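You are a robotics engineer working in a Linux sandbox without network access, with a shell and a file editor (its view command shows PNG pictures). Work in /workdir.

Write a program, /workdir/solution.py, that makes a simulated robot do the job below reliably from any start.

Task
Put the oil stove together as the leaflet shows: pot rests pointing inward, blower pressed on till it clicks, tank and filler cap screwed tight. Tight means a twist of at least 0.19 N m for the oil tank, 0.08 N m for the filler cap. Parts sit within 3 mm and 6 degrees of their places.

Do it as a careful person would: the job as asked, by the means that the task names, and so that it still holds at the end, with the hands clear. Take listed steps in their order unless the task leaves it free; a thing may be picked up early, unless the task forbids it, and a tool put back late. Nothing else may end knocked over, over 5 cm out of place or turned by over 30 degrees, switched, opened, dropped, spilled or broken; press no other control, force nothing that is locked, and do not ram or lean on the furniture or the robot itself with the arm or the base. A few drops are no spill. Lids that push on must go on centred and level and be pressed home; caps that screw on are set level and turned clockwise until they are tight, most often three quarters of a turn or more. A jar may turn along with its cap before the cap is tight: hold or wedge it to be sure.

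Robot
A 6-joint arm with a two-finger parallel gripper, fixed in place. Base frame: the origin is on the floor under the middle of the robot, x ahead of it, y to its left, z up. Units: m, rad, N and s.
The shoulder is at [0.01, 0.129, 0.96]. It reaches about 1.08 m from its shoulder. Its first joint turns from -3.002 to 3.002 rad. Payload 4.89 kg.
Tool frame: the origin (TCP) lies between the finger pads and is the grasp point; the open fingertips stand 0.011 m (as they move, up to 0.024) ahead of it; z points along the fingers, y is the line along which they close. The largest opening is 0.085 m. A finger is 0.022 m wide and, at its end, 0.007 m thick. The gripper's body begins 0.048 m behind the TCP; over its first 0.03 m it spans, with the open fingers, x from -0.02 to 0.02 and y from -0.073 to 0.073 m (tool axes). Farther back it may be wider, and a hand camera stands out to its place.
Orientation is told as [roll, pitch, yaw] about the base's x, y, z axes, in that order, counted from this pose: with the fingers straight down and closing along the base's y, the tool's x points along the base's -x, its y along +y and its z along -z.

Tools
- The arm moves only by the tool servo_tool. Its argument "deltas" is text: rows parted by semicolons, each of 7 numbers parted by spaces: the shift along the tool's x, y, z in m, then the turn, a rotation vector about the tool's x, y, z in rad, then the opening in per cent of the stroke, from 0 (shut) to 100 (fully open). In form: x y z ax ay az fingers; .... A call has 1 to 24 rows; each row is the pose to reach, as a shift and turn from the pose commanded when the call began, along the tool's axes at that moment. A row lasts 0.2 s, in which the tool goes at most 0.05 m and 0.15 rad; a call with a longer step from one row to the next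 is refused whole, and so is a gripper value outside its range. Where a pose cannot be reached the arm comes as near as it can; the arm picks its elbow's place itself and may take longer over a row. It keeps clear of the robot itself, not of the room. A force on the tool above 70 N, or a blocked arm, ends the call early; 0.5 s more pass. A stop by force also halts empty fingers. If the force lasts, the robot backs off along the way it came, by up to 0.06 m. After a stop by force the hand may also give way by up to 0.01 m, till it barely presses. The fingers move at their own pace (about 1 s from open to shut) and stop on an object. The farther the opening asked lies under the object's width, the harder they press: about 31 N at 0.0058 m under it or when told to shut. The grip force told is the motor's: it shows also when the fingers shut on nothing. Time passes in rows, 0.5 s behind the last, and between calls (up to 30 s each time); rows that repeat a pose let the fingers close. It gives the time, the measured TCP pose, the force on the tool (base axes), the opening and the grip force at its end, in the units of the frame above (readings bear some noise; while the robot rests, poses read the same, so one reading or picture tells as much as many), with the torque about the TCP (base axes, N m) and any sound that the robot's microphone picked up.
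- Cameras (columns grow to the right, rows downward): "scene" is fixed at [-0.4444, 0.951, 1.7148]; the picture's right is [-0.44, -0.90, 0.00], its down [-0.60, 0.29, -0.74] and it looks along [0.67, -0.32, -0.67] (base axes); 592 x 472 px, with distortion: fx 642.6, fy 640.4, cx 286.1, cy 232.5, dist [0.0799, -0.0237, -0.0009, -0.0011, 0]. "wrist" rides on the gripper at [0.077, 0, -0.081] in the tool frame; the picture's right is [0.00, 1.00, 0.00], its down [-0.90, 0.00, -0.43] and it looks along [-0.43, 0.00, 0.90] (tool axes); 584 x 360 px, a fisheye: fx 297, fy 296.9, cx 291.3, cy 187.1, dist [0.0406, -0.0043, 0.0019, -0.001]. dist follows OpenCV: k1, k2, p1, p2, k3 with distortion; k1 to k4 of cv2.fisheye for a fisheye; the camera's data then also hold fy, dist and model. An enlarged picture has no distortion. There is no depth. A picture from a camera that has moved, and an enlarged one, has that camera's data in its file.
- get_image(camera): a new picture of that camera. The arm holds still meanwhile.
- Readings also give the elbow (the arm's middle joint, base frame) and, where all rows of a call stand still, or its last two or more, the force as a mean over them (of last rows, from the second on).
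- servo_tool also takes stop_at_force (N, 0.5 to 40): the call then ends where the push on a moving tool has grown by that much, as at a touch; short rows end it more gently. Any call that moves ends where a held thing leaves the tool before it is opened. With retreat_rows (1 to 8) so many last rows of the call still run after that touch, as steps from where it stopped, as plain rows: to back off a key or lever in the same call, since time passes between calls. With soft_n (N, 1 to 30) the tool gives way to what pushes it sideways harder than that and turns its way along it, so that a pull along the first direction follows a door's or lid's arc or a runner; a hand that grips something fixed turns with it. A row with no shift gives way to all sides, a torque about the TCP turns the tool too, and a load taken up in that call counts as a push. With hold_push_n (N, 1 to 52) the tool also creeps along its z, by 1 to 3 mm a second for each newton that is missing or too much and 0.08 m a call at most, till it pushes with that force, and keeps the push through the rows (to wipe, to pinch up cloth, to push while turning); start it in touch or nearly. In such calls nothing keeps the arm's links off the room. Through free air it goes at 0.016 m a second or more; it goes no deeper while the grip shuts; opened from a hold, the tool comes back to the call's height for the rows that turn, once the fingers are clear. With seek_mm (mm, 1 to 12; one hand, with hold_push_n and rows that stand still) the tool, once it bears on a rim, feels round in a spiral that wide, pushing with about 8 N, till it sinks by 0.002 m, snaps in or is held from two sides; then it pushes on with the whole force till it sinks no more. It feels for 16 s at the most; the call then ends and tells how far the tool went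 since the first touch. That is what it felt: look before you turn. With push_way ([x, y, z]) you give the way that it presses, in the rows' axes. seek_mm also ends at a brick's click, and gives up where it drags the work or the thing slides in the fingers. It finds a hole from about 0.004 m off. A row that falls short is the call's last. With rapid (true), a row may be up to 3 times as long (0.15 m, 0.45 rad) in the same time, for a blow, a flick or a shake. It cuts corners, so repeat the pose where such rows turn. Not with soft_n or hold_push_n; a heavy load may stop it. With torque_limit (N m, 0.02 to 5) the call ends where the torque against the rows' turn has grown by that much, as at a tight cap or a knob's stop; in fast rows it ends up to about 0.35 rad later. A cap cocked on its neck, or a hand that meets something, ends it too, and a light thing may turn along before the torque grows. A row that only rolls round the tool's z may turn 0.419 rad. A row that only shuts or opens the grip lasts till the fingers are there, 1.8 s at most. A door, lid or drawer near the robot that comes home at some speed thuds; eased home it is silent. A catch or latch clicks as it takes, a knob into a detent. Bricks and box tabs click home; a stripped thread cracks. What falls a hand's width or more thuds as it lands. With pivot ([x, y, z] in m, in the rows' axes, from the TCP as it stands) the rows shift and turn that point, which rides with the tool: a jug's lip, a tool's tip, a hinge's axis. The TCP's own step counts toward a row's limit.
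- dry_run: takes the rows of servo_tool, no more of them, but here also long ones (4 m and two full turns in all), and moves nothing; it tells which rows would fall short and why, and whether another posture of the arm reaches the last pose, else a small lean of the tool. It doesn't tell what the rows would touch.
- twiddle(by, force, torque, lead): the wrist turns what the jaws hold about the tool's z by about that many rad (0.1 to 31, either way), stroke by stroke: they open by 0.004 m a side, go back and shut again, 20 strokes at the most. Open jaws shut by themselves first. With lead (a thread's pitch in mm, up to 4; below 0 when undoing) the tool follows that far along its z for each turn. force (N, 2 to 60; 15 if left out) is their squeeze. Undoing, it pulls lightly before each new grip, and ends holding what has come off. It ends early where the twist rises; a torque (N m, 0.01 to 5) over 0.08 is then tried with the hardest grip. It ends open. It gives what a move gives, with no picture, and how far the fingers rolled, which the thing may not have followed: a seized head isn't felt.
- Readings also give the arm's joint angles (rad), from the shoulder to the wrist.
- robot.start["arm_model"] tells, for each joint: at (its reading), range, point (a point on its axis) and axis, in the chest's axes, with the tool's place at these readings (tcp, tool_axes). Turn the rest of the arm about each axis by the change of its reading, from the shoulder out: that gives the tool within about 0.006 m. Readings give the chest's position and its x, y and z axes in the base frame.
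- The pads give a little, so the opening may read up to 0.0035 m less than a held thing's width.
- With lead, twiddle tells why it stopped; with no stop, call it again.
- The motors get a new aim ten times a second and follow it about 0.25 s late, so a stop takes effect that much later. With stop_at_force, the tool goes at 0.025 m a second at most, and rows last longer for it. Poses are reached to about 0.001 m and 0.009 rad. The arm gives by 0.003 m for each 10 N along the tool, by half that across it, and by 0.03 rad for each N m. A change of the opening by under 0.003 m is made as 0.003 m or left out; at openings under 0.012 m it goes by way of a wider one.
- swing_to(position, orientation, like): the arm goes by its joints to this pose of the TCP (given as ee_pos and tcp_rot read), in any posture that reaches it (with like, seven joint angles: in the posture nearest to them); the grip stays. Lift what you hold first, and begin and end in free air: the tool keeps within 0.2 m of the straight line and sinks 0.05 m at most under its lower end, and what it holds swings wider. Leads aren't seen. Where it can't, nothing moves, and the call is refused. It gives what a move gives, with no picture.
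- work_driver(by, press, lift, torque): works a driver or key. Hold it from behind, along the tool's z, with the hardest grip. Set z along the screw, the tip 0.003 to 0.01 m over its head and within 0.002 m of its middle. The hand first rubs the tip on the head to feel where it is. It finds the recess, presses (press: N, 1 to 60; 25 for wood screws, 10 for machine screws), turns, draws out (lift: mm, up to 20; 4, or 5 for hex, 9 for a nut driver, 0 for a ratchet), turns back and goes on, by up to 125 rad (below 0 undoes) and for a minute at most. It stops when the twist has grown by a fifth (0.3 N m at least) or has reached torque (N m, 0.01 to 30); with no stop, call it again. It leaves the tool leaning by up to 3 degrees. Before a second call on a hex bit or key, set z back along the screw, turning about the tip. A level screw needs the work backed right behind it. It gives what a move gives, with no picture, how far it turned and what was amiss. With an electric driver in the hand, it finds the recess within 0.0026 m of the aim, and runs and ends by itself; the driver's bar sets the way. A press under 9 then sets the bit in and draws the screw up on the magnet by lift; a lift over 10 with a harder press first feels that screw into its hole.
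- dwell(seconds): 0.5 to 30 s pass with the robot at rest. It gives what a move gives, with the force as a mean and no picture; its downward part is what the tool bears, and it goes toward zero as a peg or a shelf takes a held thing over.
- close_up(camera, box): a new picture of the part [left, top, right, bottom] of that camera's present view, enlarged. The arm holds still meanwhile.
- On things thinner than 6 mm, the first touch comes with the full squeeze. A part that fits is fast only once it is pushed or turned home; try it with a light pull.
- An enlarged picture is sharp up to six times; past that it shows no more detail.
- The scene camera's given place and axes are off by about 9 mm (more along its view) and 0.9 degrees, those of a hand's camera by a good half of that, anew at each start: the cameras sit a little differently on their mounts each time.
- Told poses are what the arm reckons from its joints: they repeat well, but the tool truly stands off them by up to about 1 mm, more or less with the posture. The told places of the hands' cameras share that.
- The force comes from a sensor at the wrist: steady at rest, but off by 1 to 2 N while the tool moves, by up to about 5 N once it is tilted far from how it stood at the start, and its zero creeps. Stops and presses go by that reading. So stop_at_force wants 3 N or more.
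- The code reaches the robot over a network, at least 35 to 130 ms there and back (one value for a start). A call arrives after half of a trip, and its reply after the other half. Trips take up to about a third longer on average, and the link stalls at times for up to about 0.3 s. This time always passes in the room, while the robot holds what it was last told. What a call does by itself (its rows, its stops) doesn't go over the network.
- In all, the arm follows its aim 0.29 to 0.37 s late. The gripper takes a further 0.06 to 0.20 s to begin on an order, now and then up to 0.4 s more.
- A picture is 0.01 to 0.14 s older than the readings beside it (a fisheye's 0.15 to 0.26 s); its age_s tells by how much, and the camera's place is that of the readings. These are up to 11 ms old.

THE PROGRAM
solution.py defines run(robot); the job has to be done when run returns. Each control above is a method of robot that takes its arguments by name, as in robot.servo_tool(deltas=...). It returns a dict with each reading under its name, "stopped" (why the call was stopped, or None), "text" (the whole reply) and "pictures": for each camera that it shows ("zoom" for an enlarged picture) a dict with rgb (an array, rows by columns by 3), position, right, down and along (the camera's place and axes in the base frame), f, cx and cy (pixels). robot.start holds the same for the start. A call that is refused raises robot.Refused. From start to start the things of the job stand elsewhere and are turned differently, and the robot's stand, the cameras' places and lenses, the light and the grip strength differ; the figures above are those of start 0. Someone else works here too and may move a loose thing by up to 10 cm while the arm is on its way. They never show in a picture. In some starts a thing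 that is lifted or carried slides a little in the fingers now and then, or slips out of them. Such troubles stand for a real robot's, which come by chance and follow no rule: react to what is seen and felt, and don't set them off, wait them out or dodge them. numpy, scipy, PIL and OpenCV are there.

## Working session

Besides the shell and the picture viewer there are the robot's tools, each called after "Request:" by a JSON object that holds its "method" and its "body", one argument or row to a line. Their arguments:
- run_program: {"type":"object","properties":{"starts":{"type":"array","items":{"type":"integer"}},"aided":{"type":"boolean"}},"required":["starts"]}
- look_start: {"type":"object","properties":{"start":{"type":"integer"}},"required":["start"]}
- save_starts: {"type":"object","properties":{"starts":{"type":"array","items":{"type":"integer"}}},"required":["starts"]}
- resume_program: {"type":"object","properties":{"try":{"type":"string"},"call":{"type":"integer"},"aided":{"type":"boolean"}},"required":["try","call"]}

Start 0 reads:
clock: 0.0
ee_pos: [0.402, 0.2769, 1.0604]
tcp_rot: [0.0, 0.002, 0.002]
ft_force: [0.0, 0.0, 0.0]
wrist_torque: [0.0, 0.0, 0.0]
opening: 0.0853
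grasp_force: 0.0
joint angles: [0.37, -0.154, 0.0, 1.923, 1.768, 1.569, 0.37]
elbow: [-0.003, -0.017, 1.3799]
chest position: [-0.0001, 0.0001, 0.9599]
chest axes: [[1.0, 0.0004, 0.0], [-0.0004, 1.0, 0.0], [0.0, 0.0, 1.0]]
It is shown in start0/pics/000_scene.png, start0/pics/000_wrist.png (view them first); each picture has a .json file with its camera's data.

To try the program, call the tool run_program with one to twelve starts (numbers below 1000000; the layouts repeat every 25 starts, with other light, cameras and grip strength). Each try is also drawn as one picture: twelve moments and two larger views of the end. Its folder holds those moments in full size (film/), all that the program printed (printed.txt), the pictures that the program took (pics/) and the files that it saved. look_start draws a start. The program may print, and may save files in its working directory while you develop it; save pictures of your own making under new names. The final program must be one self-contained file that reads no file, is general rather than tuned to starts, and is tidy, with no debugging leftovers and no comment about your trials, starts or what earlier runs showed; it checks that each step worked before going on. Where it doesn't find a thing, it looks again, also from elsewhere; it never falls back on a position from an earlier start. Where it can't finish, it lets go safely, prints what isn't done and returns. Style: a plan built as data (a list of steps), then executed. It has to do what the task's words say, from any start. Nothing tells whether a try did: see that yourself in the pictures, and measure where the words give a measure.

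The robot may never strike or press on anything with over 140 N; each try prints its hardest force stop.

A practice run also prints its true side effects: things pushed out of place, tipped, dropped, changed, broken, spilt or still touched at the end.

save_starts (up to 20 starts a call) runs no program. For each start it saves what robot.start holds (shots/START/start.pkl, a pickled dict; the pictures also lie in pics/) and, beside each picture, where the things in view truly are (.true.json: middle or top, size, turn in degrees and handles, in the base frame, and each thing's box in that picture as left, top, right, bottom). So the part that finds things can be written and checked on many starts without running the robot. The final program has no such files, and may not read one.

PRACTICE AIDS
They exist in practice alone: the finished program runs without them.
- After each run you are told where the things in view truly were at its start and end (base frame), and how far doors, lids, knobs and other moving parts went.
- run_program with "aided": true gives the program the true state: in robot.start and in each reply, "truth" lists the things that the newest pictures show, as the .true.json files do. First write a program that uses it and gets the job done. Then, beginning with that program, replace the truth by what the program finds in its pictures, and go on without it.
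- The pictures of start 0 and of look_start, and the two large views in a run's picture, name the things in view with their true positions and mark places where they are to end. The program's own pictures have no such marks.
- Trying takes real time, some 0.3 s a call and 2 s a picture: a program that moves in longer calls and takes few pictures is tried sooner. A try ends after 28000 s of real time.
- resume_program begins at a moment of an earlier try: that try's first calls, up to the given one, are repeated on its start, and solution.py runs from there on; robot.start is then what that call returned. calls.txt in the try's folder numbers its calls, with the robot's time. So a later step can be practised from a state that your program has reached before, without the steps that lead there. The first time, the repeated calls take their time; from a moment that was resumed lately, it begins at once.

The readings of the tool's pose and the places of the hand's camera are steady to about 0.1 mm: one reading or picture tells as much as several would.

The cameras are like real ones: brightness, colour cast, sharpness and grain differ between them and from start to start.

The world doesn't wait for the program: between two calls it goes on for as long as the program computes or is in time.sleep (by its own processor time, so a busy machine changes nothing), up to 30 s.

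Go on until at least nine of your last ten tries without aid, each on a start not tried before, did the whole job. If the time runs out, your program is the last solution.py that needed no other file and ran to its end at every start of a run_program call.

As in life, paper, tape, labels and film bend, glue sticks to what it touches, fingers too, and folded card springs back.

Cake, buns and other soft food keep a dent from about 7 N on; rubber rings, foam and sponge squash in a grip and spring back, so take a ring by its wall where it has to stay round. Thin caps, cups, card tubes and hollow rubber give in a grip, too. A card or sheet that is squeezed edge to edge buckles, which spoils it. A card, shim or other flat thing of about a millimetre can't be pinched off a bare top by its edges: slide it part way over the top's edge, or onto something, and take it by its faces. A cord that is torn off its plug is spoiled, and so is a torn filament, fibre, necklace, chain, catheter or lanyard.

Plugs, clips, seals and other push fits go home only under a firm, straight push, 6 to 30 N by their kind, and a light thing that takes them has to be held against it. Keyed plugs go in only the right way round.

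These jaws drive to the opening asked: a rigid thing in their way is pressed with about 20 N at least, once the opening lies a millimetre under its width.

```bash
cd /workdir; ls -laR . | head -50; cat start0/pics/*.json; nproc; free -g; python3 -c "import cv2, numpy, scipy; print(cv2.__version__, numpy.__version__, scipy.__version__)"
```

```text
.:
total 16
drwxr-xr-x  4 agent agent 4096 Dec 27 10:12 .
drwxr-xr-x 22 root  root  4096 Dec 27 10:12 ..
drwxr-xr-x  2 agent agent 4096 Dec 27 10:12 pics
drwxr-xr-x  3 agent agent 4096 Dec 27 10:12 start0

./pics:
total 8
drwxr-xr-x 2 agent agent 4096 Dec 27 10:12 .
drwxr-xr-x 4 agent agent 4096 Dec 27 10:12 ..

./start0:
total 12
drwxr-xr-x 3 agent agent 4096 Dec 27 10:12 .
drwxr-xr-x 4 agent agent 4096 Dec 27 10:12 ..
drwxr-xr-x 2 agent agent 4096 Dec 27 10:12 pics

./start0/pics:
total 780
drwxr-xr-x 2 agent agent   4096 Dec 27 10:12 .
drwxr-xr-x 3 agent agent   4096 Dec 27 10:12 ..
-rw-r--r-- 1 agent agent    276 Jan  1  1970 000_scene.json
-rw-r--r-- 1 agent agent 439121 Jan  1  1970 000_scene.png
-rw-r--r-- 1 agent agent    270 Jan  1  1970 000_wrist.json
-rw-r--r-- 1 agent agent 339257 Jan  1  1970 000_wrist.png
{"position": [-0.4444, 0.951, 1.7148], "right": [-0.4358, -0.9, 0.0], "down": [-0.6011, 0.2911, -0.7442], "along": [0.6698, -0.3244, -0.6679], "f": 642.6, "cx": 286.1, "cy": 232.5, "fy": 640.4, "dist": [0.0799, -0.0237, -0.0009, -0.0011, 0], "model": "radial", "age_s": 0.043}{"position": [0.3251, 0.2769, 1.1418], "right": [-0.0012, 1.0, 0.0001], "down": [0.9035, 0.0011, 0.4286], "along": [0.4286, 0.0006, -0.9035], "f": 297.0, "cx": 291.3, "cy": 187.1, "fy": 296.9, "dist": [0.0406, -0.0043, 0.0019, -0.001], "model": "fisheye", "age_s": 0.21}2
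               total        used        free      shared  buff/cache   available
Mem:               3           0           3           0           0           3
Swap:              0           0           0
4.12.0 2.3.5 1.16.1
```

View /workdir/start0/pics/000_scene.png

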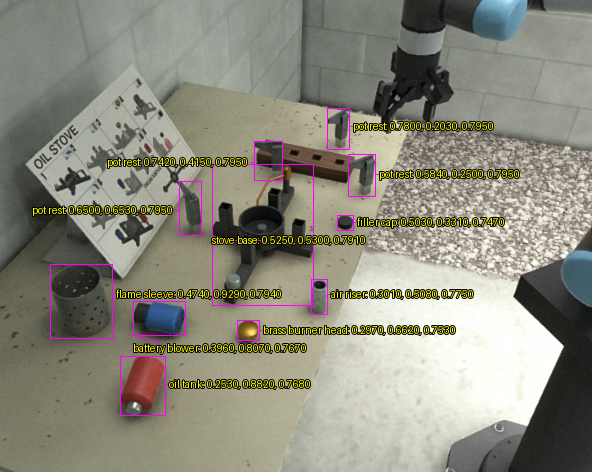

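View /workdir/start0/pics/000_wrist.png

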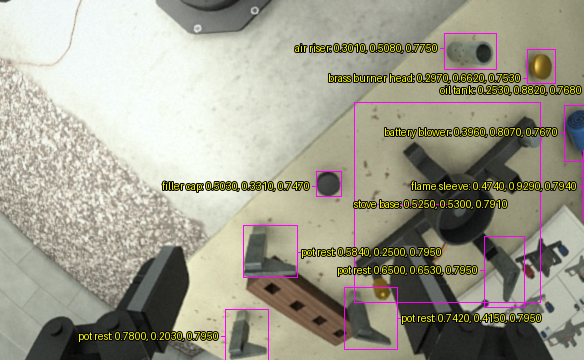

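Request:
{"method": "save_starts", "body": {
  "starts": [0,1,2,3,4,5,6,7,8,9,10,11,12,13,14,15,16,17,18,19]
}}

```text
shots/0: start.pkl, pics/000_scene.true.json, pics/000_wrist.true.json
shots/1: start.pkl, pics/000_scene.true.json, pics/000_wrist.true.json
shots/2: start.pkl, pics/000_scene.true.json, pics/000_wrist.true.json
shots/3: start.pkl, pics/000_scene.true.json, pics/000_wrist.true.json
shots/4: start.pkl, pics/000_scene.true.json, pics/000_wrist.true.json
shots/5: start.pkl, pics/000_scene.true.json, pics/000_wrist.true.json
shots/6: start.pkl, pics/000_scene.true.json, pics/000_wrist.true.json
shots/7: start.pkl, pics/000_scene.true.json, pics/000_wrist.true.json
shots/8: start.pkl, pics/000_scene.true.json, pics/000_wrist.true.json
shots/9: start.pkl, pics/000_scene.true.json, pics/000_wrist.true.json
shots/10: start.pkl, pics/000_scene.true.json, pics/000_wrist.true.json
shots/11: start.pkl, pics/000_scene.true.json, pics/000_wrist.true.json
shots/12: start.pkl, pics/000_scene.true.json, pics/000_wrist.true.json
shots/13: start.pkl, pics/000_scene.true.json, pics/000_wrist.true.json
shots/14: start.pkl, pics/000_scene.true.json, pics/000_wrist.true.json
shots/15: start.pkl, pics/000_scene.true.json, pics/000_wrist.true.json
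shots/16: start.pkl, pics/000_scene.true.json, pics/000_wrist.true.json
shots/17: start.pkl, pics/000_scene.true.json, pics/000_wrist.true.json
shots/18: start.pkl, pics/000_scene.true.json, pics/000_wrist.true.json
shots/19: start.pkl, pics/000_scene.true.json, pics/000_wrist.true.json
```

Request:
{"method": "look_start", "body": {
  "start": 1
}}

```text
clock: 0.0
ee_pos: [0.5402, 0.1497, 1.0751]
tcp_rot: [0.002, 0.0, 0.002]
ft_force: [0.0, 0.0, 0.0]
wrist_torque: [0.0, 0.0, 0.0]
opening: 0.0852
grasp_force: 0.0
joint angles: [0.031, -0.003, 0.0, 1.749, 1.744, 1.569, 0.03]
elbow: [0.0582, 0.0072, 1.3851]
chest position: [0.0001, 0.0001, 0.96]
chest axes: [[1.0, 0.0004, 0.0], [-0.0004, 1.0, 0.0], [0.0, 0.0, 1.0]]
pictures: runs/002_start1/pics/000_scene.png, runs/002_start1/pics/000_wrist.png
```

```bash
cd /workdir; ls shots/0 shots/0/pics; python3 -c "
import json
for f in ['scene','wrist']:
    d=json.load(open(f'shots/0/pics/000_{f}.true.json'))
    print(json.dumps(d) if not isinstance(d,list) else '\n'.join(json.dumps(x) for x in d))
import pickle
s=pickle.load(open('shots/0/start.pkl','rb'))
for k,v in s.items():
    if k!='pictures': print(k,':',v)
for k,v in s['pictures'].items(): print(k,{a:(b if a!='rgb' else b.shape) for a,b in v.items()})
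"
```

```text
shots/0:
pics
start.pkl

shots/0/pics:
000_scene.json
000_scene.png
000_scene.true.json
000_wrist.json
000_wrist.png
000_wrist.true.json
{"time_s": 0.0, "things": [{"name": "stove base", "centre": [0.525, 0.53, 0.791], "size": [0.38, 0.23, 0.103], "yaw": -45.0, "tilt": 0, "foot_top_z": [0.74, 0.843], "box": [212, 164, 313, 305]}, {"name": "air riser", "centre": [0.301, 0.508, 0.775], "size": [0.03, 0.029, 0.07], "yaw": -93.0, "tilt": 0, "foot_top_z": [0.74, 0.81], "box": [311, 279, 327, 314]}, {"name": "brass burner head", "centre": [0.297, 0.662, 0.753], "size": [0.04, 0.04, 0.027], "yaw": -58.0, "tilt": 0, "foot_top_z": [0.74, 0.767], "box": [237, 320, 259, 340]}, {"name": "flame sleeve", "centre": [0.474, 0.929, 0.794], "size": [0.09, 0.09, 0.108], "yaw": -157.0, "tilt": 0, "foot_top_z": [0.74, 0.848], "box": [50, 264, 112, 338]}, {"name": "pot rest", "centre": [0.78, 0.203, 0.795], "size": [0.068, 0.025, 0.11], "yaw": -69.0, "tilt": 0, "foot_top_z": [0.74, 0.85], "box": [327, 108, 349, 149]}, {"name": "pot rest", "centre": [0.65, 0.653, 0.795], "size": [0.068, 0.025, 0.11], "yaw": -173.0, "tilt": 0, "foot_top_z": [0.74, 0.85], "box": [179, 181, 201, 235]}, {"name": "pot rest", "centre": [0.584, 0.25, 0.795], "size": [0.068, 0.025, 0.11], "yaw": -86.0, "tilt": 0, "foot_top_z": [0.74, 0.85], "box": [348, 154, 375, 196]}, {"name": "pot rest", "centre": [0.742, 0.415, 0.795], "size": [0.068, 0.025, 0.11], "yaw": -113.0, "tilt": 0, "foot_top_z": [0.74, 0.85], "box": [254, 141, 282, 180]}, {"name": "battery blower", "centre": [0.396, 0.807, 0.767], "size": [0.054, 0.054, 0.084], "yaw": -130.0, "tilt": 90, "foot_top_z": [0.74, 0.794], "box": [133, 301, 185, 335]}, {"name": "oil tank", "centre": [0.253, 0.882, 0.768], "size": [0.056, 0.056, 0.094], "yaw": 147.0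, "tilt": 90, "foot_top_z": [0.739, 0.796], "box": [120, 356, 165, 415]}, {"name": "filler cap", "centre": [0.503, 0.331, 0.747], "size": [0.034, 0.034, 0.015], "yaw": 176.0, "tilt": 0, "foot_top_z": [0.74, 0.755], "box": [337, 215, 353, 230]}]}
{"time_s": 0.0, "things": [{"name": "stove base", "centre": [0.525, 0.53, 0.791], "size": [0.38, 0.23, 0.103], "yaw": -45.0, "tilt": 0, "foot_top_z": [0.74, 0.843], "box": [354, 102, 540, 302]}, {"name": "air riser", "centre": [0.301, 0.508, 0.775], "size": [0.03, 0.029, 0.07], "yaw": -93.0, "tilt": 0, "foot_top_z": [0.74, 0.81], "box": [444, 33, 496, 69]}, {"name": "brass burner head", "centre": [0.297, 0.662, 0.753], "size": [0.04, 0.04, 0.027], "yaw": -58.0, "tilt": 0, "foot_top_z": [0.74, 0.767], "box": [527, 49, 555, 83]}, {"name": "flame sleeve", "centre": [0.474, 0.929, 0.794], "size": [0.09, 0.09, 0.108], "yaw": -157.0, "tilt": 0, "foot_top_z": [0.74, 0.848], "box": [583, 150, 643, 220]}, {"name": "pot rest", "centre": [0.78, 0.203, 0.795], "size": [0.068, 0.025, 0.11], "yaw": -69.0, "tilt": 0, "foot_top_z": [0.74, 0.85], "box": [225, 309, 268, 362]}, {"name": "pot rest", "centre": [0.65, 0.653, 0.795], "size": [0.068, 0.025, 0.11], "yaw": -173.0, "tilt": 0, "foot_top_z": [0.74, 0.85], "box": [484, 236, 524, 307]}, {"name": "pot rest", "centre": [0.584, 0.25, 0.795], "size": [0.068, 0.025, 0.11], "yaw": -86.0, "tilt": 0, "foot_top_z": [0.74, 0.85], "box": [243, 225, 297, 277]}, {"name": "pot rest", "centre": [0.742, 0.415, 0.795], "size": [0.068, 0.025, 0.11], "yaw": -113.0, "tilt": 0, "foot_top_z": [0.74, 0.85], "box": [344, 287, 397, 349]}, {"name": "battery blower", "centre": [0.396, 0.807, 0.767], "size": [0.054, 0.054, 0.084], "yaw": -130.0, "tilt": 90, "foot_top_z": [0.74, 0.794], "box": [564, 105, 601, 161]}, {"name":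 "oil tank", "centre": [0.253, 0.882, 0.768], "size": [0.056, 0.056, 0.094], "yaw": 147.0, "tilt": 90, "foot_top_z": [0.739, 0.796], "box": [585, 26, 638, 103]}, {"name": "filler cap", "centre": [0.503, 0.331, 0.747], "size": [0.034, 0.034, 0.015], "yaw": 176.0, "tilt": 0, "foot_top_z": [0.74, 0.755], "box": [316, 171, 341, 196]}]}
stopped : None
text : clock: 0.0
ee_pos: [0.402, 0.2769, 1.0604]
tcp_rot: [0.0, 0.002, 0.002]
ft_force: [0.0, 0.0, 0.0]
wrist_torque: [0.0, 0.0, 0.0]
opening: 0.0853
grasp_force: 0.0
joint angles: [0.37, -0.154, 0.0, 1.923, 1.768, 1.569, 0.37]
elbow: [-0.003, -0.017, 1.3799]
chest position: [-0.0001, 0.0001, 0.9599]
chest axes: [[1.0, 0.0004, 0.0], [-0.0004, 1.0, 0.0], [0.0, 0.0, 1.0]]
clock : 0.0
ee_pos : [0.402, 0.2769, 1.0604]
tcp_rot : [0.0, 0.002, 0.002]
ft_force : [0.0, 0.0, 0.0]
wrist_torque : [0.0, 0.0, 0.0]
opening : 0.0853
grasp_force : 0.0
joint angles : [0.37, -0.154, 0.0, 1.923, 1.768, 1.569, 0.37]
elbow : [-0.003, -0.017, 1.3799]
chest position : [-0.0001, 0.0001, 0.9599]
chest axes : [[1.0, 0.0004, 0.0], [-0.0004, 1.0, 0.0], [0.0, 0.0, 1.0]]
arm_model : {'at': [0.37036, -0.15341, 0.0, 1.92318, 1.76854, 1.5694, 0.36931], 'range': [[-2.96706, 2.96706], [-1.65806, 1.95477], [0.0, 0.0], [0.03491, 2.86234], [-1.15192, 4.76475], [-2.96706, 2.96706], [-3.05433, 3.05433]], 'point': [[0.06, 0.0, 0.0], [0.01, 0.1286, 0.0], [0.01, 0.1286, 0.0], [-0.0031, -0.017, 0.42], [0.3551, 0.1221, 0.3425], [0.3092, 0.2405, 0.3425], [0.4022, 0.2768, 0.2424]], 'axis': [[0.0, 0.0, 1.0], [-0.362, 0.9322, 0.0], [0.0, 0.0, 0.0], [-0.362, 0.9322, 0.0], [0.362, -0.9322, 0.0], [-0.9322, -0.362, 0.0012], [-0.0017, 0.0008, -1.0]], 'slides': [False, False, False, False, False, False, False], 'tcp': [0.402, 0.2769, 0.1003], 'tool_axes': [[-1.0, -0.0011, 0.0017], [-0.0011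, 1.0, 0.0008], [-0.0017, 0.0008, -1.0]]}
scene {'position': array([-0.4444,  0.951 ,  1.7148]), 'right': array([-0.4358, -0.9   ,  0.    ]), 'down': array([-0.6011,  0.2911, -0.7442]), 'along': array([ 0.6698, -0.3244, -0.6679]), 'f': 642.6, 'cx': 286.1, 'cy': 232.5, 'fy': 640.4, 'dist': array([ 0.0799, -0.0237, -0.0009, -0.0011,  0.    ]), 'model': 'radial', 'age_s': 0.043, 'rgb': (472, 592, 3)}
wrist {'position': array([0.3251, 0.2769, 1.1418]), 'right': array([-1.2e-03,  1.0e+00,  1.0e-04]), 'down': array([0.9035, 0.0011, 0.4286]), 'along': array([ 4.286e-01,  6.000e-04, -9.035e-01]), 'f': 297.0, 'cx': 291.3, 'cy': 187.1, 'fy': 296.9, 'dist': array([ 0.0406, -0.0043,  0.0019, -0.001 ]), 'model': 'fisheye', 'age_s': 0.21, 'rgb': (360, 584, 3)}
```

Request:
{"method": "save_starts", "body": {
  "starts": [20,21,22,23,24]
}}

```text
shots/20: start.pkl, pics/000_scene.true.json, pics/000_wrist.true.json
shots/21: start.pkl, pics/000_scene.true.json, pics/000_wrist.true.json
shots/22: start.pkl, pics/000_scene.true.json, pics/000_wrist.true.json
shots/23: start.pkl, pics/000_scene.true.json, pics/000_wrist.true.json
shots/24: start.pkl, pics/000_scene.true.json, pics/000_wrist.true.json
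```

View /workdir/runs/002_start1/pics/000_scene.png

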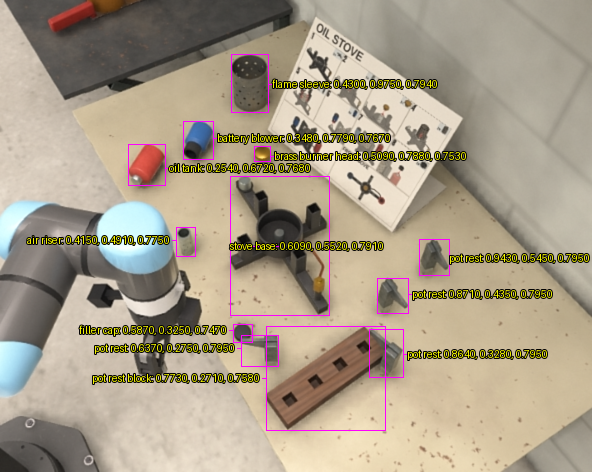

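```bash
cd /workdir; mkdir -p v; cat > mont.py <<'E'
import sys,cv2,numpy as np
def mont(files,out,cols=3,scale=1.0,labels=None):
    ims=[cv2.imread(f) if isinstance(f,str) else f for f in files]
    h=max(i.shape[0] for i in ims);w=max(i.shape[1] for i in ims)
    rows=(len(ims)+cols-1)//cols
    M=np.zeros((rows*h,cols*w,3),np.uint8)
    for k,i in enumerate(ims):
        M[k//cols*h:k//cols*h+i.shape[0],k%cols*w:k%cols*w+i.shape[1]]=i
        t=labels[k] if labels else (files[k][-34:] if isinstance(files[k],str) else str(k))
        cv2.putText(M,t,(k%cols*w+3,k//cols*h+14),0,0.45,(0,255,255),1)
    if scale!=1: M=cv2.resize(M,None,fx=scale,fy=scale,interpolation=cv2.INTER_AREA if scale<1 else cv2.INTER_CUBIC)
    cv2.imwrite(out,M)
if __name__=='__main__':
    mont(sys.argv[4:],sys.argv[1],int(sys.argv[2]),float(sys.argv[3]))
E
python3 mont.py v/a.png 3 1 shots/{0,2,3,4,5,6,7,8,9}/pics/000_scene.png
python3 - <<'E'
import json,pickle,numpy as np
for s in range(25):
    d=json.load(open(f'/workdir/shots/{s}/pics/000_scene.true.json'))['things']
    st=pickle.load(open(f'/workdir/shots/{s}/start.pkl','rb'))
    print(s,st['ee_pos'],st['chest position'],st['pictures']['scene']['position'],st['pictures']['scene']['rgb'].shape,st['pictures']['wrist']['rgb'].shape,st['pictures']['wrist']['model'],st['pictures']['wrist']['f'])
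    print('   ',[(t['name'][:8],t['centre'],t['yaw'],t['size']) for t in d if t['name'] in('stove base',)], len(d))
E
```

```text
0 [0.402, 0.2769, 1.0604] [-0.0001, 0.0001, 0.9599] [-0.4444  0.951   1.7148] (472, 592, 3) (360, 584, 3) fisheye 297.0
    [('stove ba', [0.525, 0.53, 0.791], -45.0, [0.38, 0.23, 0.103])] 11
1 [0.5402, 0.1497, 1.0751] [0.0001, 0.0001, 0.96] [ 0.7827 -0.1896  1.9479] (472, 592, 3) (360, 584, 3) fisheye 297.0
    [('stove ba', [0.609, 0.552, 0.791], -48.0, [0.38, 0.23, 0.103])] 12
2 [0.6067, 0.0596, 1.0474] [-0.0001, -0.0, 0.96] [-0.163   0.6075  1.654 ] (472, 592, 3) (360, 584, 3) fisheye 297.0
    [('stove ba', [0.513, 0.555, 0.791], 53.0, [0.38, 0.23, 0.103])] 12
3 [0.3403, 0.46, 1.0823] [-0.0, 0.0001, 0.9599] [ 0.9451 -0.1288  1.5798] (472, 592, 3) (360, 584, 3) fisheye 297.0
    [('stove ba', [0.599, 0.469, 0.791], -44.0, [0.38, 0.23, 0.103])] 11
4 [0.4219, 0.419, 1.0382] [-0.0001, -0.0001, 0.9601] [ 0.929  -0.2213  1.384 ] (472, 592, 3) (360, 584, 3) fisheye 297.0
    [('stove ba', [0.581, 0.467, 0.791], -44.0, [0.38, 0.23, 0.103])] 11
5 [0.4078, -0.4463, 1.0595] [-0.0, 0.0001, 0.96] [0.2849 0.5494 1.4731] (472, 592, 3) (360, 584, 3) fisheye 297.0
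    [('stove ba', [0.615, -0.1, 0.791], -90.0, [0.38, 0.23, 0.103])] 12
6 [0.2116, 0.4975, 0.9997] [0.0001, -0.0001, 0.9601] [ 0.5727 -0.1786  1.6095] (472, 592, 3) (360, 584, 3) fisheye 297.0
    [('stove ba', [0.557, 0.491, 0.791], -47.0, [0.38, 0.23, 0.103])] 11
7 [-0.161, -0.7587, 1.0576] [-0.0, 0.0, 0.9599] [ 1.0604 -0.189   1.9988] (472, 592, 3) (360, 584, 3) fisheye 297.0
    [('stove ba', [0.391, -0.681, 0.791], 179.0, [0.38, 0.23, 0.103])] 12
8 [0.4872, 0.3335, 1.0283] [0.0, 0.0001, 0.9598] [-0.1019  0.6061  1.6671] (472, 592, 3) (360, 584, 3) fisheye 297.0
    [('stove ba', [0.541, 0.604, 0.791], -122.0, [0.38, 0.23, 0.103])] 12
9 [0.5294, 0.2092, 1.0803] [0.0002, 0.0001, 0.96] [ 0.5465 -0.4185  1.4743] (472, 592, 3) (360, 584, 3) fisheye 297.0
    [('stove ba', [0.595, 0.397, 0.791], -45.0, [0.38, 0.23, 0.103])] 12
10 [0.5059, -0.3333, 1.0852] [0.0001, 0.0001, 0.9601] [0.8654 0.6346 1.5233] (472, 592, 3) (360, 584, 3) fisheye 297.0
    [('stove ba', [0.709, -0.165, 0.791], -134.0, [0.38, 0.23, 0.103])] 12
11 [0.2161, 0.3736, 1.1045] [0.0001, -0.0001, 0.9601] [ 0.8092 -0.1409  1.5465] (472, 592, 3) (360, 584, 3) fisheye 297.0
    [('stove ba', [0.681, 0.567, 0.791], -44.0, [0.38, 0.23, 0.103])] 11
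12 [0.5523, -0.2233, 1.0022] [-0.0001, 0.0001, 0.96] [-0.1058 -0.5849  1.5023] (472, 592, 3) (360, 584, 3) fisheye 297.0
    [('stove ba', [0.72, -0.326, 0.791], -133.0, [0.38, 0.23, 0.103])] 12
13 [0.5098, 0.2563, 1.045] [0.0, -0.0001, 0.96] [0.0197 0.713  1.6423] (472, 592, 3) (360, 584, 3) fisheye 297.0
    [('stove ba', [0.56, 0.574, 0.791], -45.0, [0.38, 0.23, 0.103])] 12
14 [0.5248, 0.197, 1.0008] [0.0001, 0.0, 0.96] [-0.3512  0.6554  1.4396] (472, 592, 3) (360, 584, 3) fisheye 297.0
    [('stove ba', [0.424, 0.581, 0.791], 44.0, [0.38, 0.23, 0.103])] 12
15 [0.5459, 0.1271, 1.0128] [0.0001, -0.0, 0.96] [ 0.788  -0.0936  1.6973] (472, 592, 3) (360, 584, 3) fisheye 297.0
    [('stove ba', [0.626, 0.55, 0.791], -40.0, [0.38, 0.23, 0.103])] 12
16 [0.5285, 0.1871, 1.0857] [0.0001, 0.0001, 0.9599] [-0.3633  0.563   1.934 ] (472, 592, 3) (360, 584, 3) fisheye 297.0
    [('stove ba', [0.533, 0.471, 0.791], -45.0, [0.38, 0.23, 0.103])] 12
17 [0.3194, -0.507, 1.0766] [-0.0001, -0.0002, 0.9601] [0.9599 0.3813 1.4967] (472, 592, 3) (360, 584, 3) fisheye 297.0
    [('stove ba', [0.548, -0.341, 0.791], -170.0, [0.38, 0.23, 0.103])] 12
18 [0.3826, 0.4056, 1.0685] [-0.0, -0.0002, 0.9599] [-0.1963  0.8374  1.4111] (472, 592, 3) (360, 584, 3) fisheye 297.0
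    [('stove ba', [0.658, 0.487, 0.791], 46.0, [0.38, 0.23, 0.103])] 11
19 [0.5593, -0.037, 1.0452] [0.0001, 0.0001, 0.9599] [-0.1699  0.5497  1.5735] (472, 592, 3) (360, 584, 3) fisheye 297.0
    [('stove ba', [0.627, 0.452, 0.791], 45.0, [0.38, 0.23, 0.103])] 11
20 [0.2462, 0.4683, 1.0767] [0.0001, -0.0001, 0.96] [ 0.4324 -0.3604  1.418 ] (472, 592, 3) (360, 584, 3) fisheye 297.0
    [('stove ba', [0.474, 0.448, 0.791], 30.0, [0.38, 0.23, 0.103])] 11
21 [0.2382, 0.4178, 1.0341] [-0.0, -0.0001, 0.9599] [ 0.7521 -0.3203  1.4203] (472, 592, 3) (360, 584, 3) fisheye 297.0
    [('stove ba', [0.597, 0.547, 0.791], -43.0, [0.38, 0.23, 0.103])] 11
22 [0.1675, 0.5843, 1.0614] [-0.0, 0.0001, 0.9601] [ 0.5806 -0.0577  1.6508] (472, 592, 3) (360, 584, 3) fisheye 297.0
    [('stove ba', [0.525, 0.539, 0.791], -45.0, [0.38, 0.23, 0.103])] 11
23 [0.2677, 0.4873, 1.0049] [0.0001, -0.0001, 0.9599] [ 0.8905 -0.2981  1.4753] (472, 592, 3) (360, 584, 3) fisheye 297.0
    [('stove ba', [0.611, 0.433, 0.791], -39.0, [0.38, 0.23, 0.103])] 11
24 [0.3666, 0.4358, 1.0361] [0.0001, -0.0001, 0.9602] [ 0.8062 -0.3515  1.4946] (472, 592, 3) (360, 584, 3) fisheye 297.0
    [('stove ba', [0.603, 0.398, 0.791], 51.0, [0.38, 0.23, 0.103])] 11
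```

View /workdir/v/a.png

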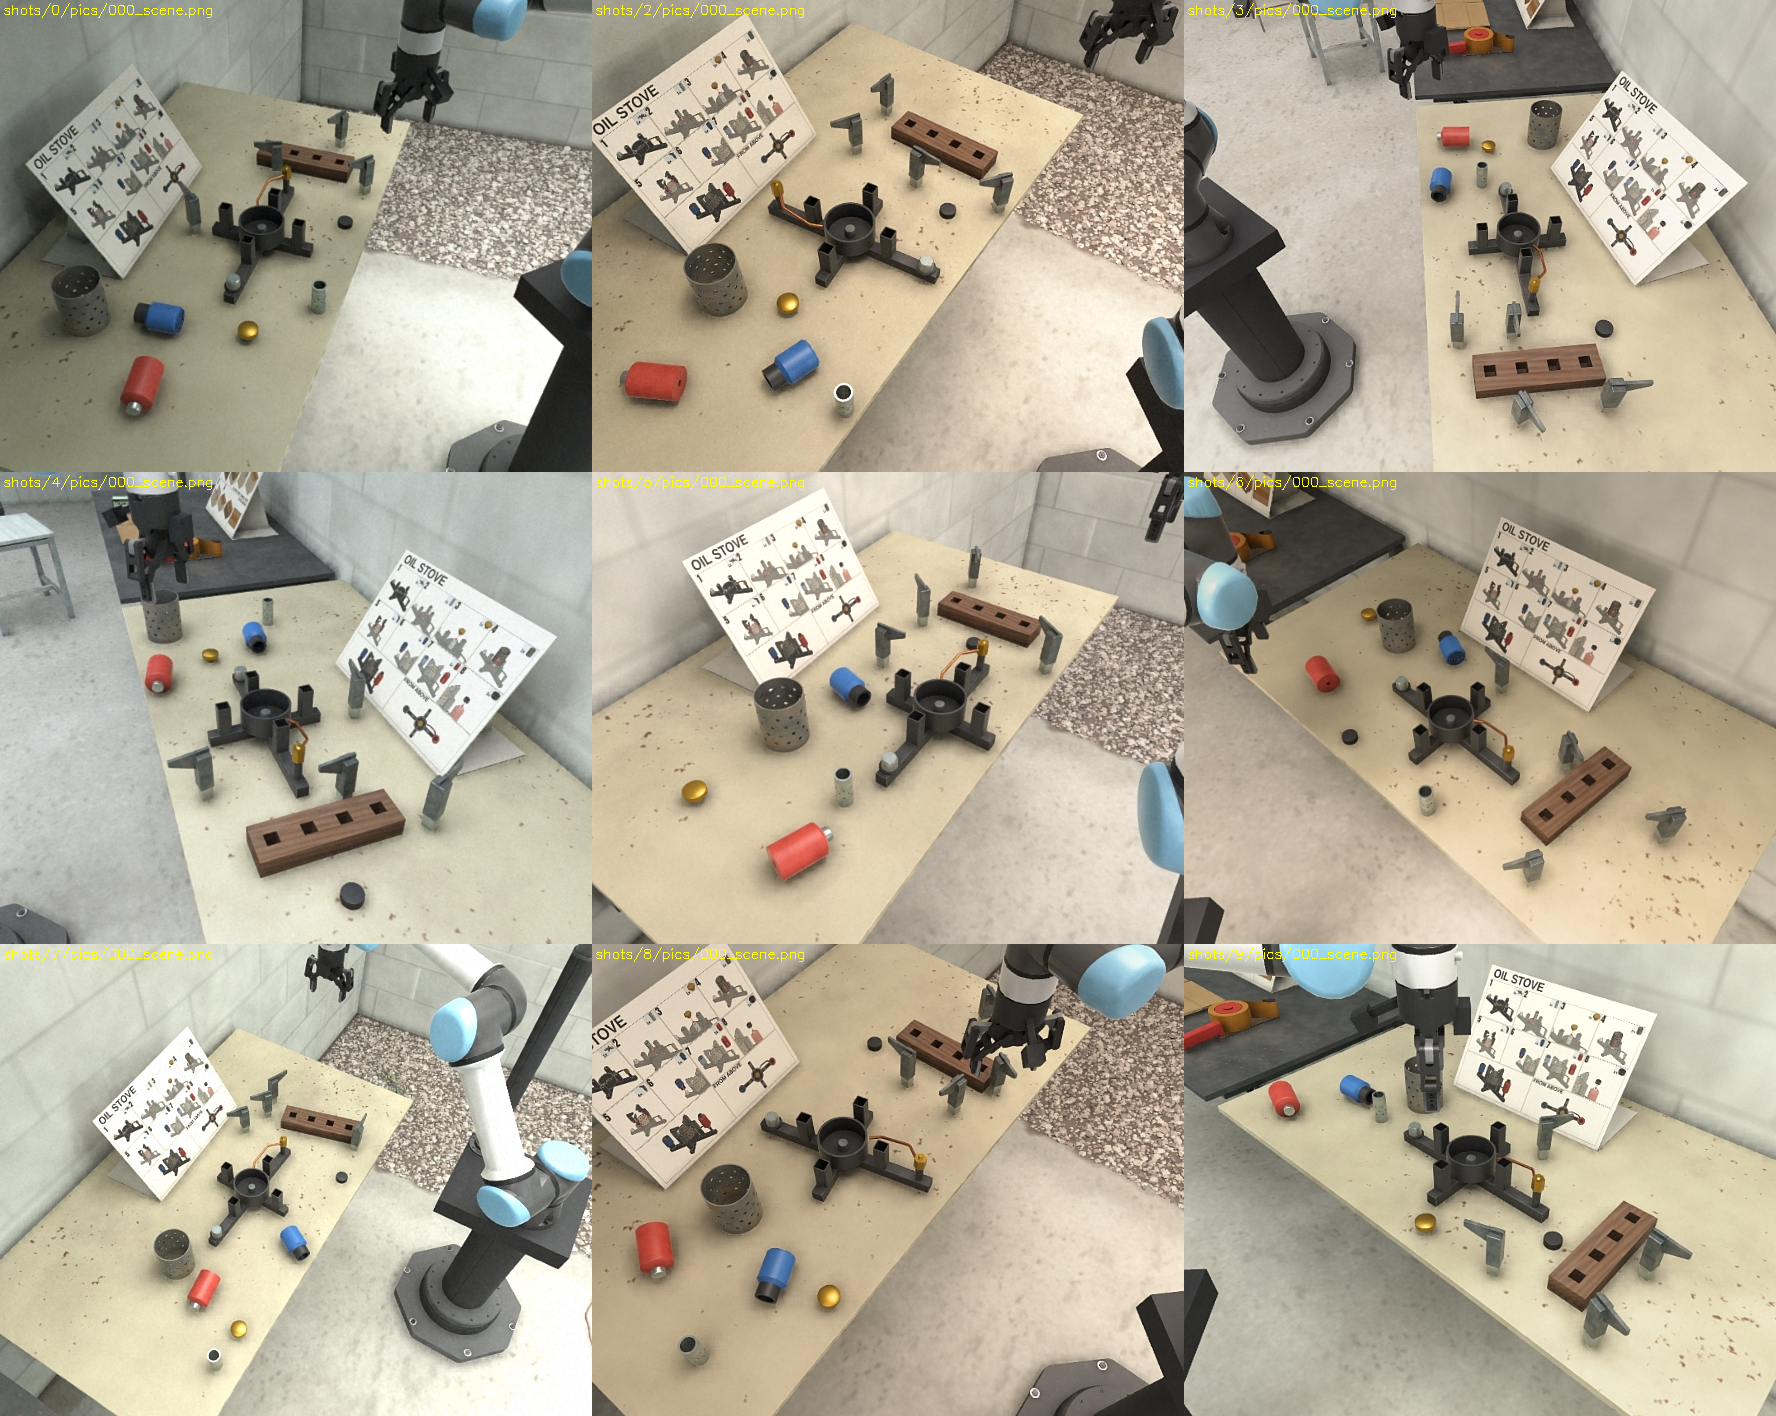

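```bash
cd /workdir; python3 mont.py v/a.png 4 0.8 shots/{10,11,12,13,14,15,16,17,18,19,20,21,22,23,24,1}/pics/000_scene.png
cat > solution.py <<'E'
import numpy as np
def run(robot):
    r=robot.close_up(camera='scene',box=[90,15,290,215])
    print(r.keys(), r['text'])
    print({k:(v if k!='rgb' else v.shape) for k,v in r['pictures']['zoom'].items()})
    for b in ([90,40,190,140],[170,15,270,115],[110,110,210,210],[190,80,290,180]):
        r=robot.close_up(camera='scene',box=b)
    r=robot.close_up(camera='scene',box=[270,160,420,320])
    r=robot.close_up(camera='scene',box=[160,190,290,320])
    r=robot.close_up(camera='scene',box=[160,290,290,420])
    r=robot.close_up(camera='scene',box=[270,60,480,220])
    print(robot.start.get('truth'))
    print([m for m in dir(robot) if not m.startswith('_')])
E
```

```text
(no output)
```

View /workdir/v/a.png

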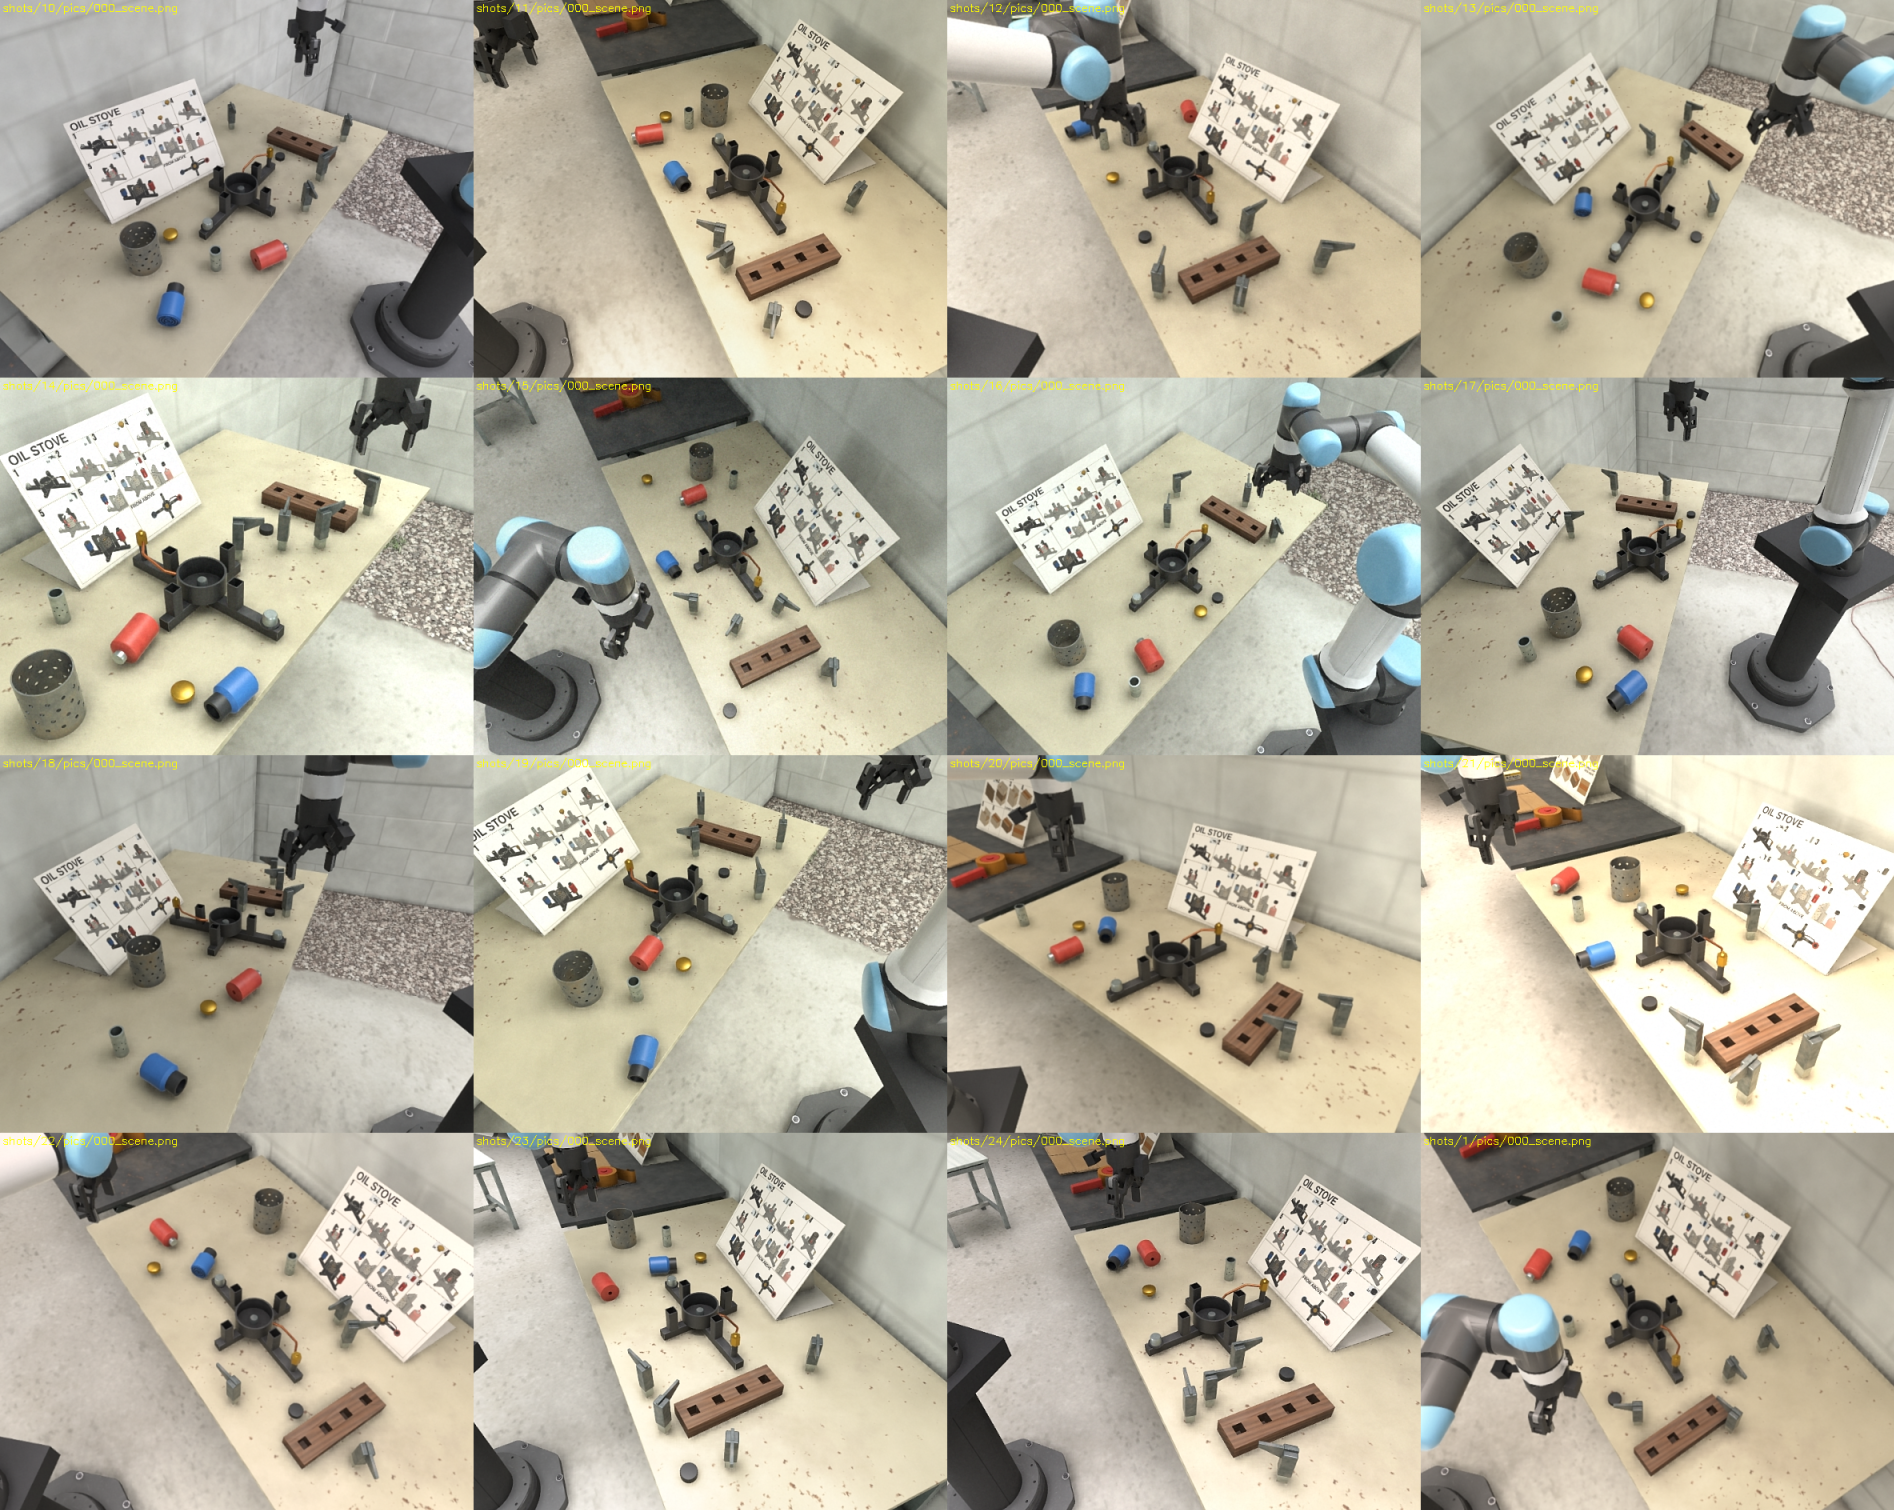

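Request:
{"method": "run_program", "body": {
  "starts": [5],
  "aided": true
}}

```text
start 5: the program ran to its end; ended at 1 s after 9 calls; force stops 0; side effects: none; picture: runs/004_start5/film.png
truly, at the start (base frame, m): stove base middle [0.615, -0.1, 0.791], turned -90.0 degrees; air riser middle [0.646, 0.15, 0.775], turned -110.0 degrees; brass burner head middle [0.854, 0.292, 0.753], turned -76.0 degrees; flame sleeve middle [0.834, 0.097, 0.794], turned 23.0 degrees; pot rest middle [0.841, -0.38, 0.795], turned 143.0 degrees; pot rest middle [0.529, -0.38, 0.795], turned 146.0 degrees; pot rest middle [0.787, -0.184, 0.795], turned 1.0 degrees; pot rest middle [0.801, -0.576, 0.795], turned -55.0 degrees; battery blower middle [0.799, -0.06, 0.767], turned -17.0 degrees; oil tank middle [0.628, 0.271, 0.768], turned -109.0 degrees; filler cap middle [0.68, -0.362, 0.747], turned -10.0 degrees; pot rest block middle [0.697, -0.46, 0.758], turned 0.0 degrees
truly, at the end (base frame, m): stove base middle [0.615, -0.1, 0.791], turned -90.0 degrees; air riser middle [0.646, 0.15, 0.775], turned -110.0 degrees; brass burner head middle [0.854, 0.292, 0.753], turned -76.0 degrees; flame sleeve middle [0.834, 0.097, 0.794], turned 23.0 degrees; pot rest middle [0.841, -0.38, 0.795], turned 143.0 degrees; pot rest middle [0.529, -0.38, 0.795], turned 146.0 degrees; pot rest middle [0.787, -0.184, 0.795], turned 1.0 degrees; pot rest middle [0.801, -0.576, 0.795], turned -55.0 degrees; battery blower middle [0.799, -0.06, 0.767], turned -17.0 degrees; oil tank middle [0.628, 0.271, 0.768], turned -109.0 degrees; filler cap middle [0.68, -0.362, 0.747], turned -10.0 degrees; pot rest block middle [0.697, -0.46, 0.758], turned 0.0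 degrees
dict_keys(['stopped', 'text', '2.41 times; it has an f, cx and cy of its own', 'truth', 'pictures']) 2.41 times; it has an f, cx and cy of its own
{'position': array([0.2849, 0.5494, 1.4731]), 'right': array([-0.8111, -0.5849,  0.    ]), 'down': array([-0.3969,  0.5504, -0.7346]), 'along': array([ 0.4297, -0.5958, -0.6786]), 'f': 1246.3, 'cx': 524.2, 'cy': 517.6, 'age_s': 0.047, 'rgb': (476, 592, 3)}
[{'name': 'stove base', 'centre': [0.615, -0.1, 0.791], 'size': [0.38, 0.23, 0.103], 'yaw': -90.0, 'tilt': 0, 'foot_top_z': [0.74, 0.843]}, {'name': 'air riser', 'centre': [0.646, 0.15, 0.775], 'size': [0.03, 0.029, 0.07], 'yaw': -110.0, 'tilt': 0, 'foot_top_z': [0.74, 0.81]}, {'name': 'brass burner head', 'centre': [0.854, 0.292, 0.753], 'size': [0.04, 0.04, 0.027], 'yaw': -76.0, 'tilt': 0, 'foot_top_z': [0.74, 0.767]}, {'name': 'flame sleeve', 'centre': [0.834, 0.097, 0.794], 'size': [0.09, 0.09, 0.108], 'yaw': 23.0, 'tilt': 0, 'foot_top_z': [0.74, 0.848]}, {'name': 'pot rest', 'centre': [0.841, -0.38, 0.795], 'size': [0.068, 0.025, 0.11], 'yaw': 143.0, 'tilt': 0, 'foot_top_z': [0.74, 0.85]}, {'name': 'pot rest', 'centre': [0.529, -0.38, 0.795], 'size': [0.068, 0.025, 0.11], 'yaw': 146.0, 'tilt': 0, 'foot_top_z': [0.74, 0.85]}, {'name': 'pot rest', 'centre': [0.787, -0.184, 0.795], 'size': [0.068, 0.025, 0.11], 'yaw': 1.0, 'tilt': 0, 'foot_top_z': [0.74, 0.85]}, {'name': 'pot rest', 'centre': [0.801, -0.576, 0.795], 'size': [0.068, 0.025, 0.11], 'yaw': -55.0, 'tilt': 0, 'foot_top_z': [0.74, 0.85]}, {'name': 'battery blower', 'centre': [0.799, -0.06, 0.767], 'size': [0.054, 0.054, 0.084], 'yaw': -17.0, 'tilt': 90, 'foot_top_z': [0.74, 0.794]}, {'name': 'oil tank', 'centre': [0.628, 0.271, 0.768], 'size': [0.056, 0.056, 0.094], 'yaw': -109.0, 'tilt': 90, 'foot_top_z':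 [0.739, 0.796]}, {'name': 'filler cap', 'centre': [0.68, -0.362, 0.747], 'size': [0.034, 0.034, 0.015], 'yaw': -10.0, 'tilt': 0, 'foot_top_z': [0.74, 0.755]}, {'name': 'pot rest block', 'centre': [0.697, -0.46, 0.758], 'size': [0.24, 0.07, 0.036], 'yaw': 0.0, 'tilt': 0, 'foot_top_z': [0.74, 0.776]}]
['Refused', 'start']
```

```bash
cd /workdir; ls runs/004_start5 runs/004_start5/pics; cat runs/004_start5/calls.txt; P=runs/004_start5/pics; python3 mont.py v/a.png 2 1.5 $(ls $P/*zoom.png | sed -n 2,5p);  python3 mont.py v/b.png 2 1.5 $(ls $P/*zoom.png | sed -n 6,9p)
```

```text
runs/004_start5:
calls.txt
film
film.png
pics
printed.txt
solution.py

runs/004_start5/pics:
000_scene.json
000_scene.png
000_wrist.json
000_wrist.png
001_zoom.json
001_zoom.png
002_zoom.json
002_zoom.png
003_zoom.json
003_zoom.png
004_zoom.json
004_zoom.png
005_zoom.json
005_zoom.png
006_zoom.json
006_zoom.png
007_zoom.json
007_zoom.png
008_zoom.json
008_zoom.png
009_zoom.json
009_zoom.png
1 0.1 s close_up
2 0.2 s close_up
3 0.4 s close_up
4 0.5 s close_up
5 0.6 s close_up
6 0.8 s close_up
7 0.9 s close_up
8 1.0 s close_up
9 1.2 s close_up
```

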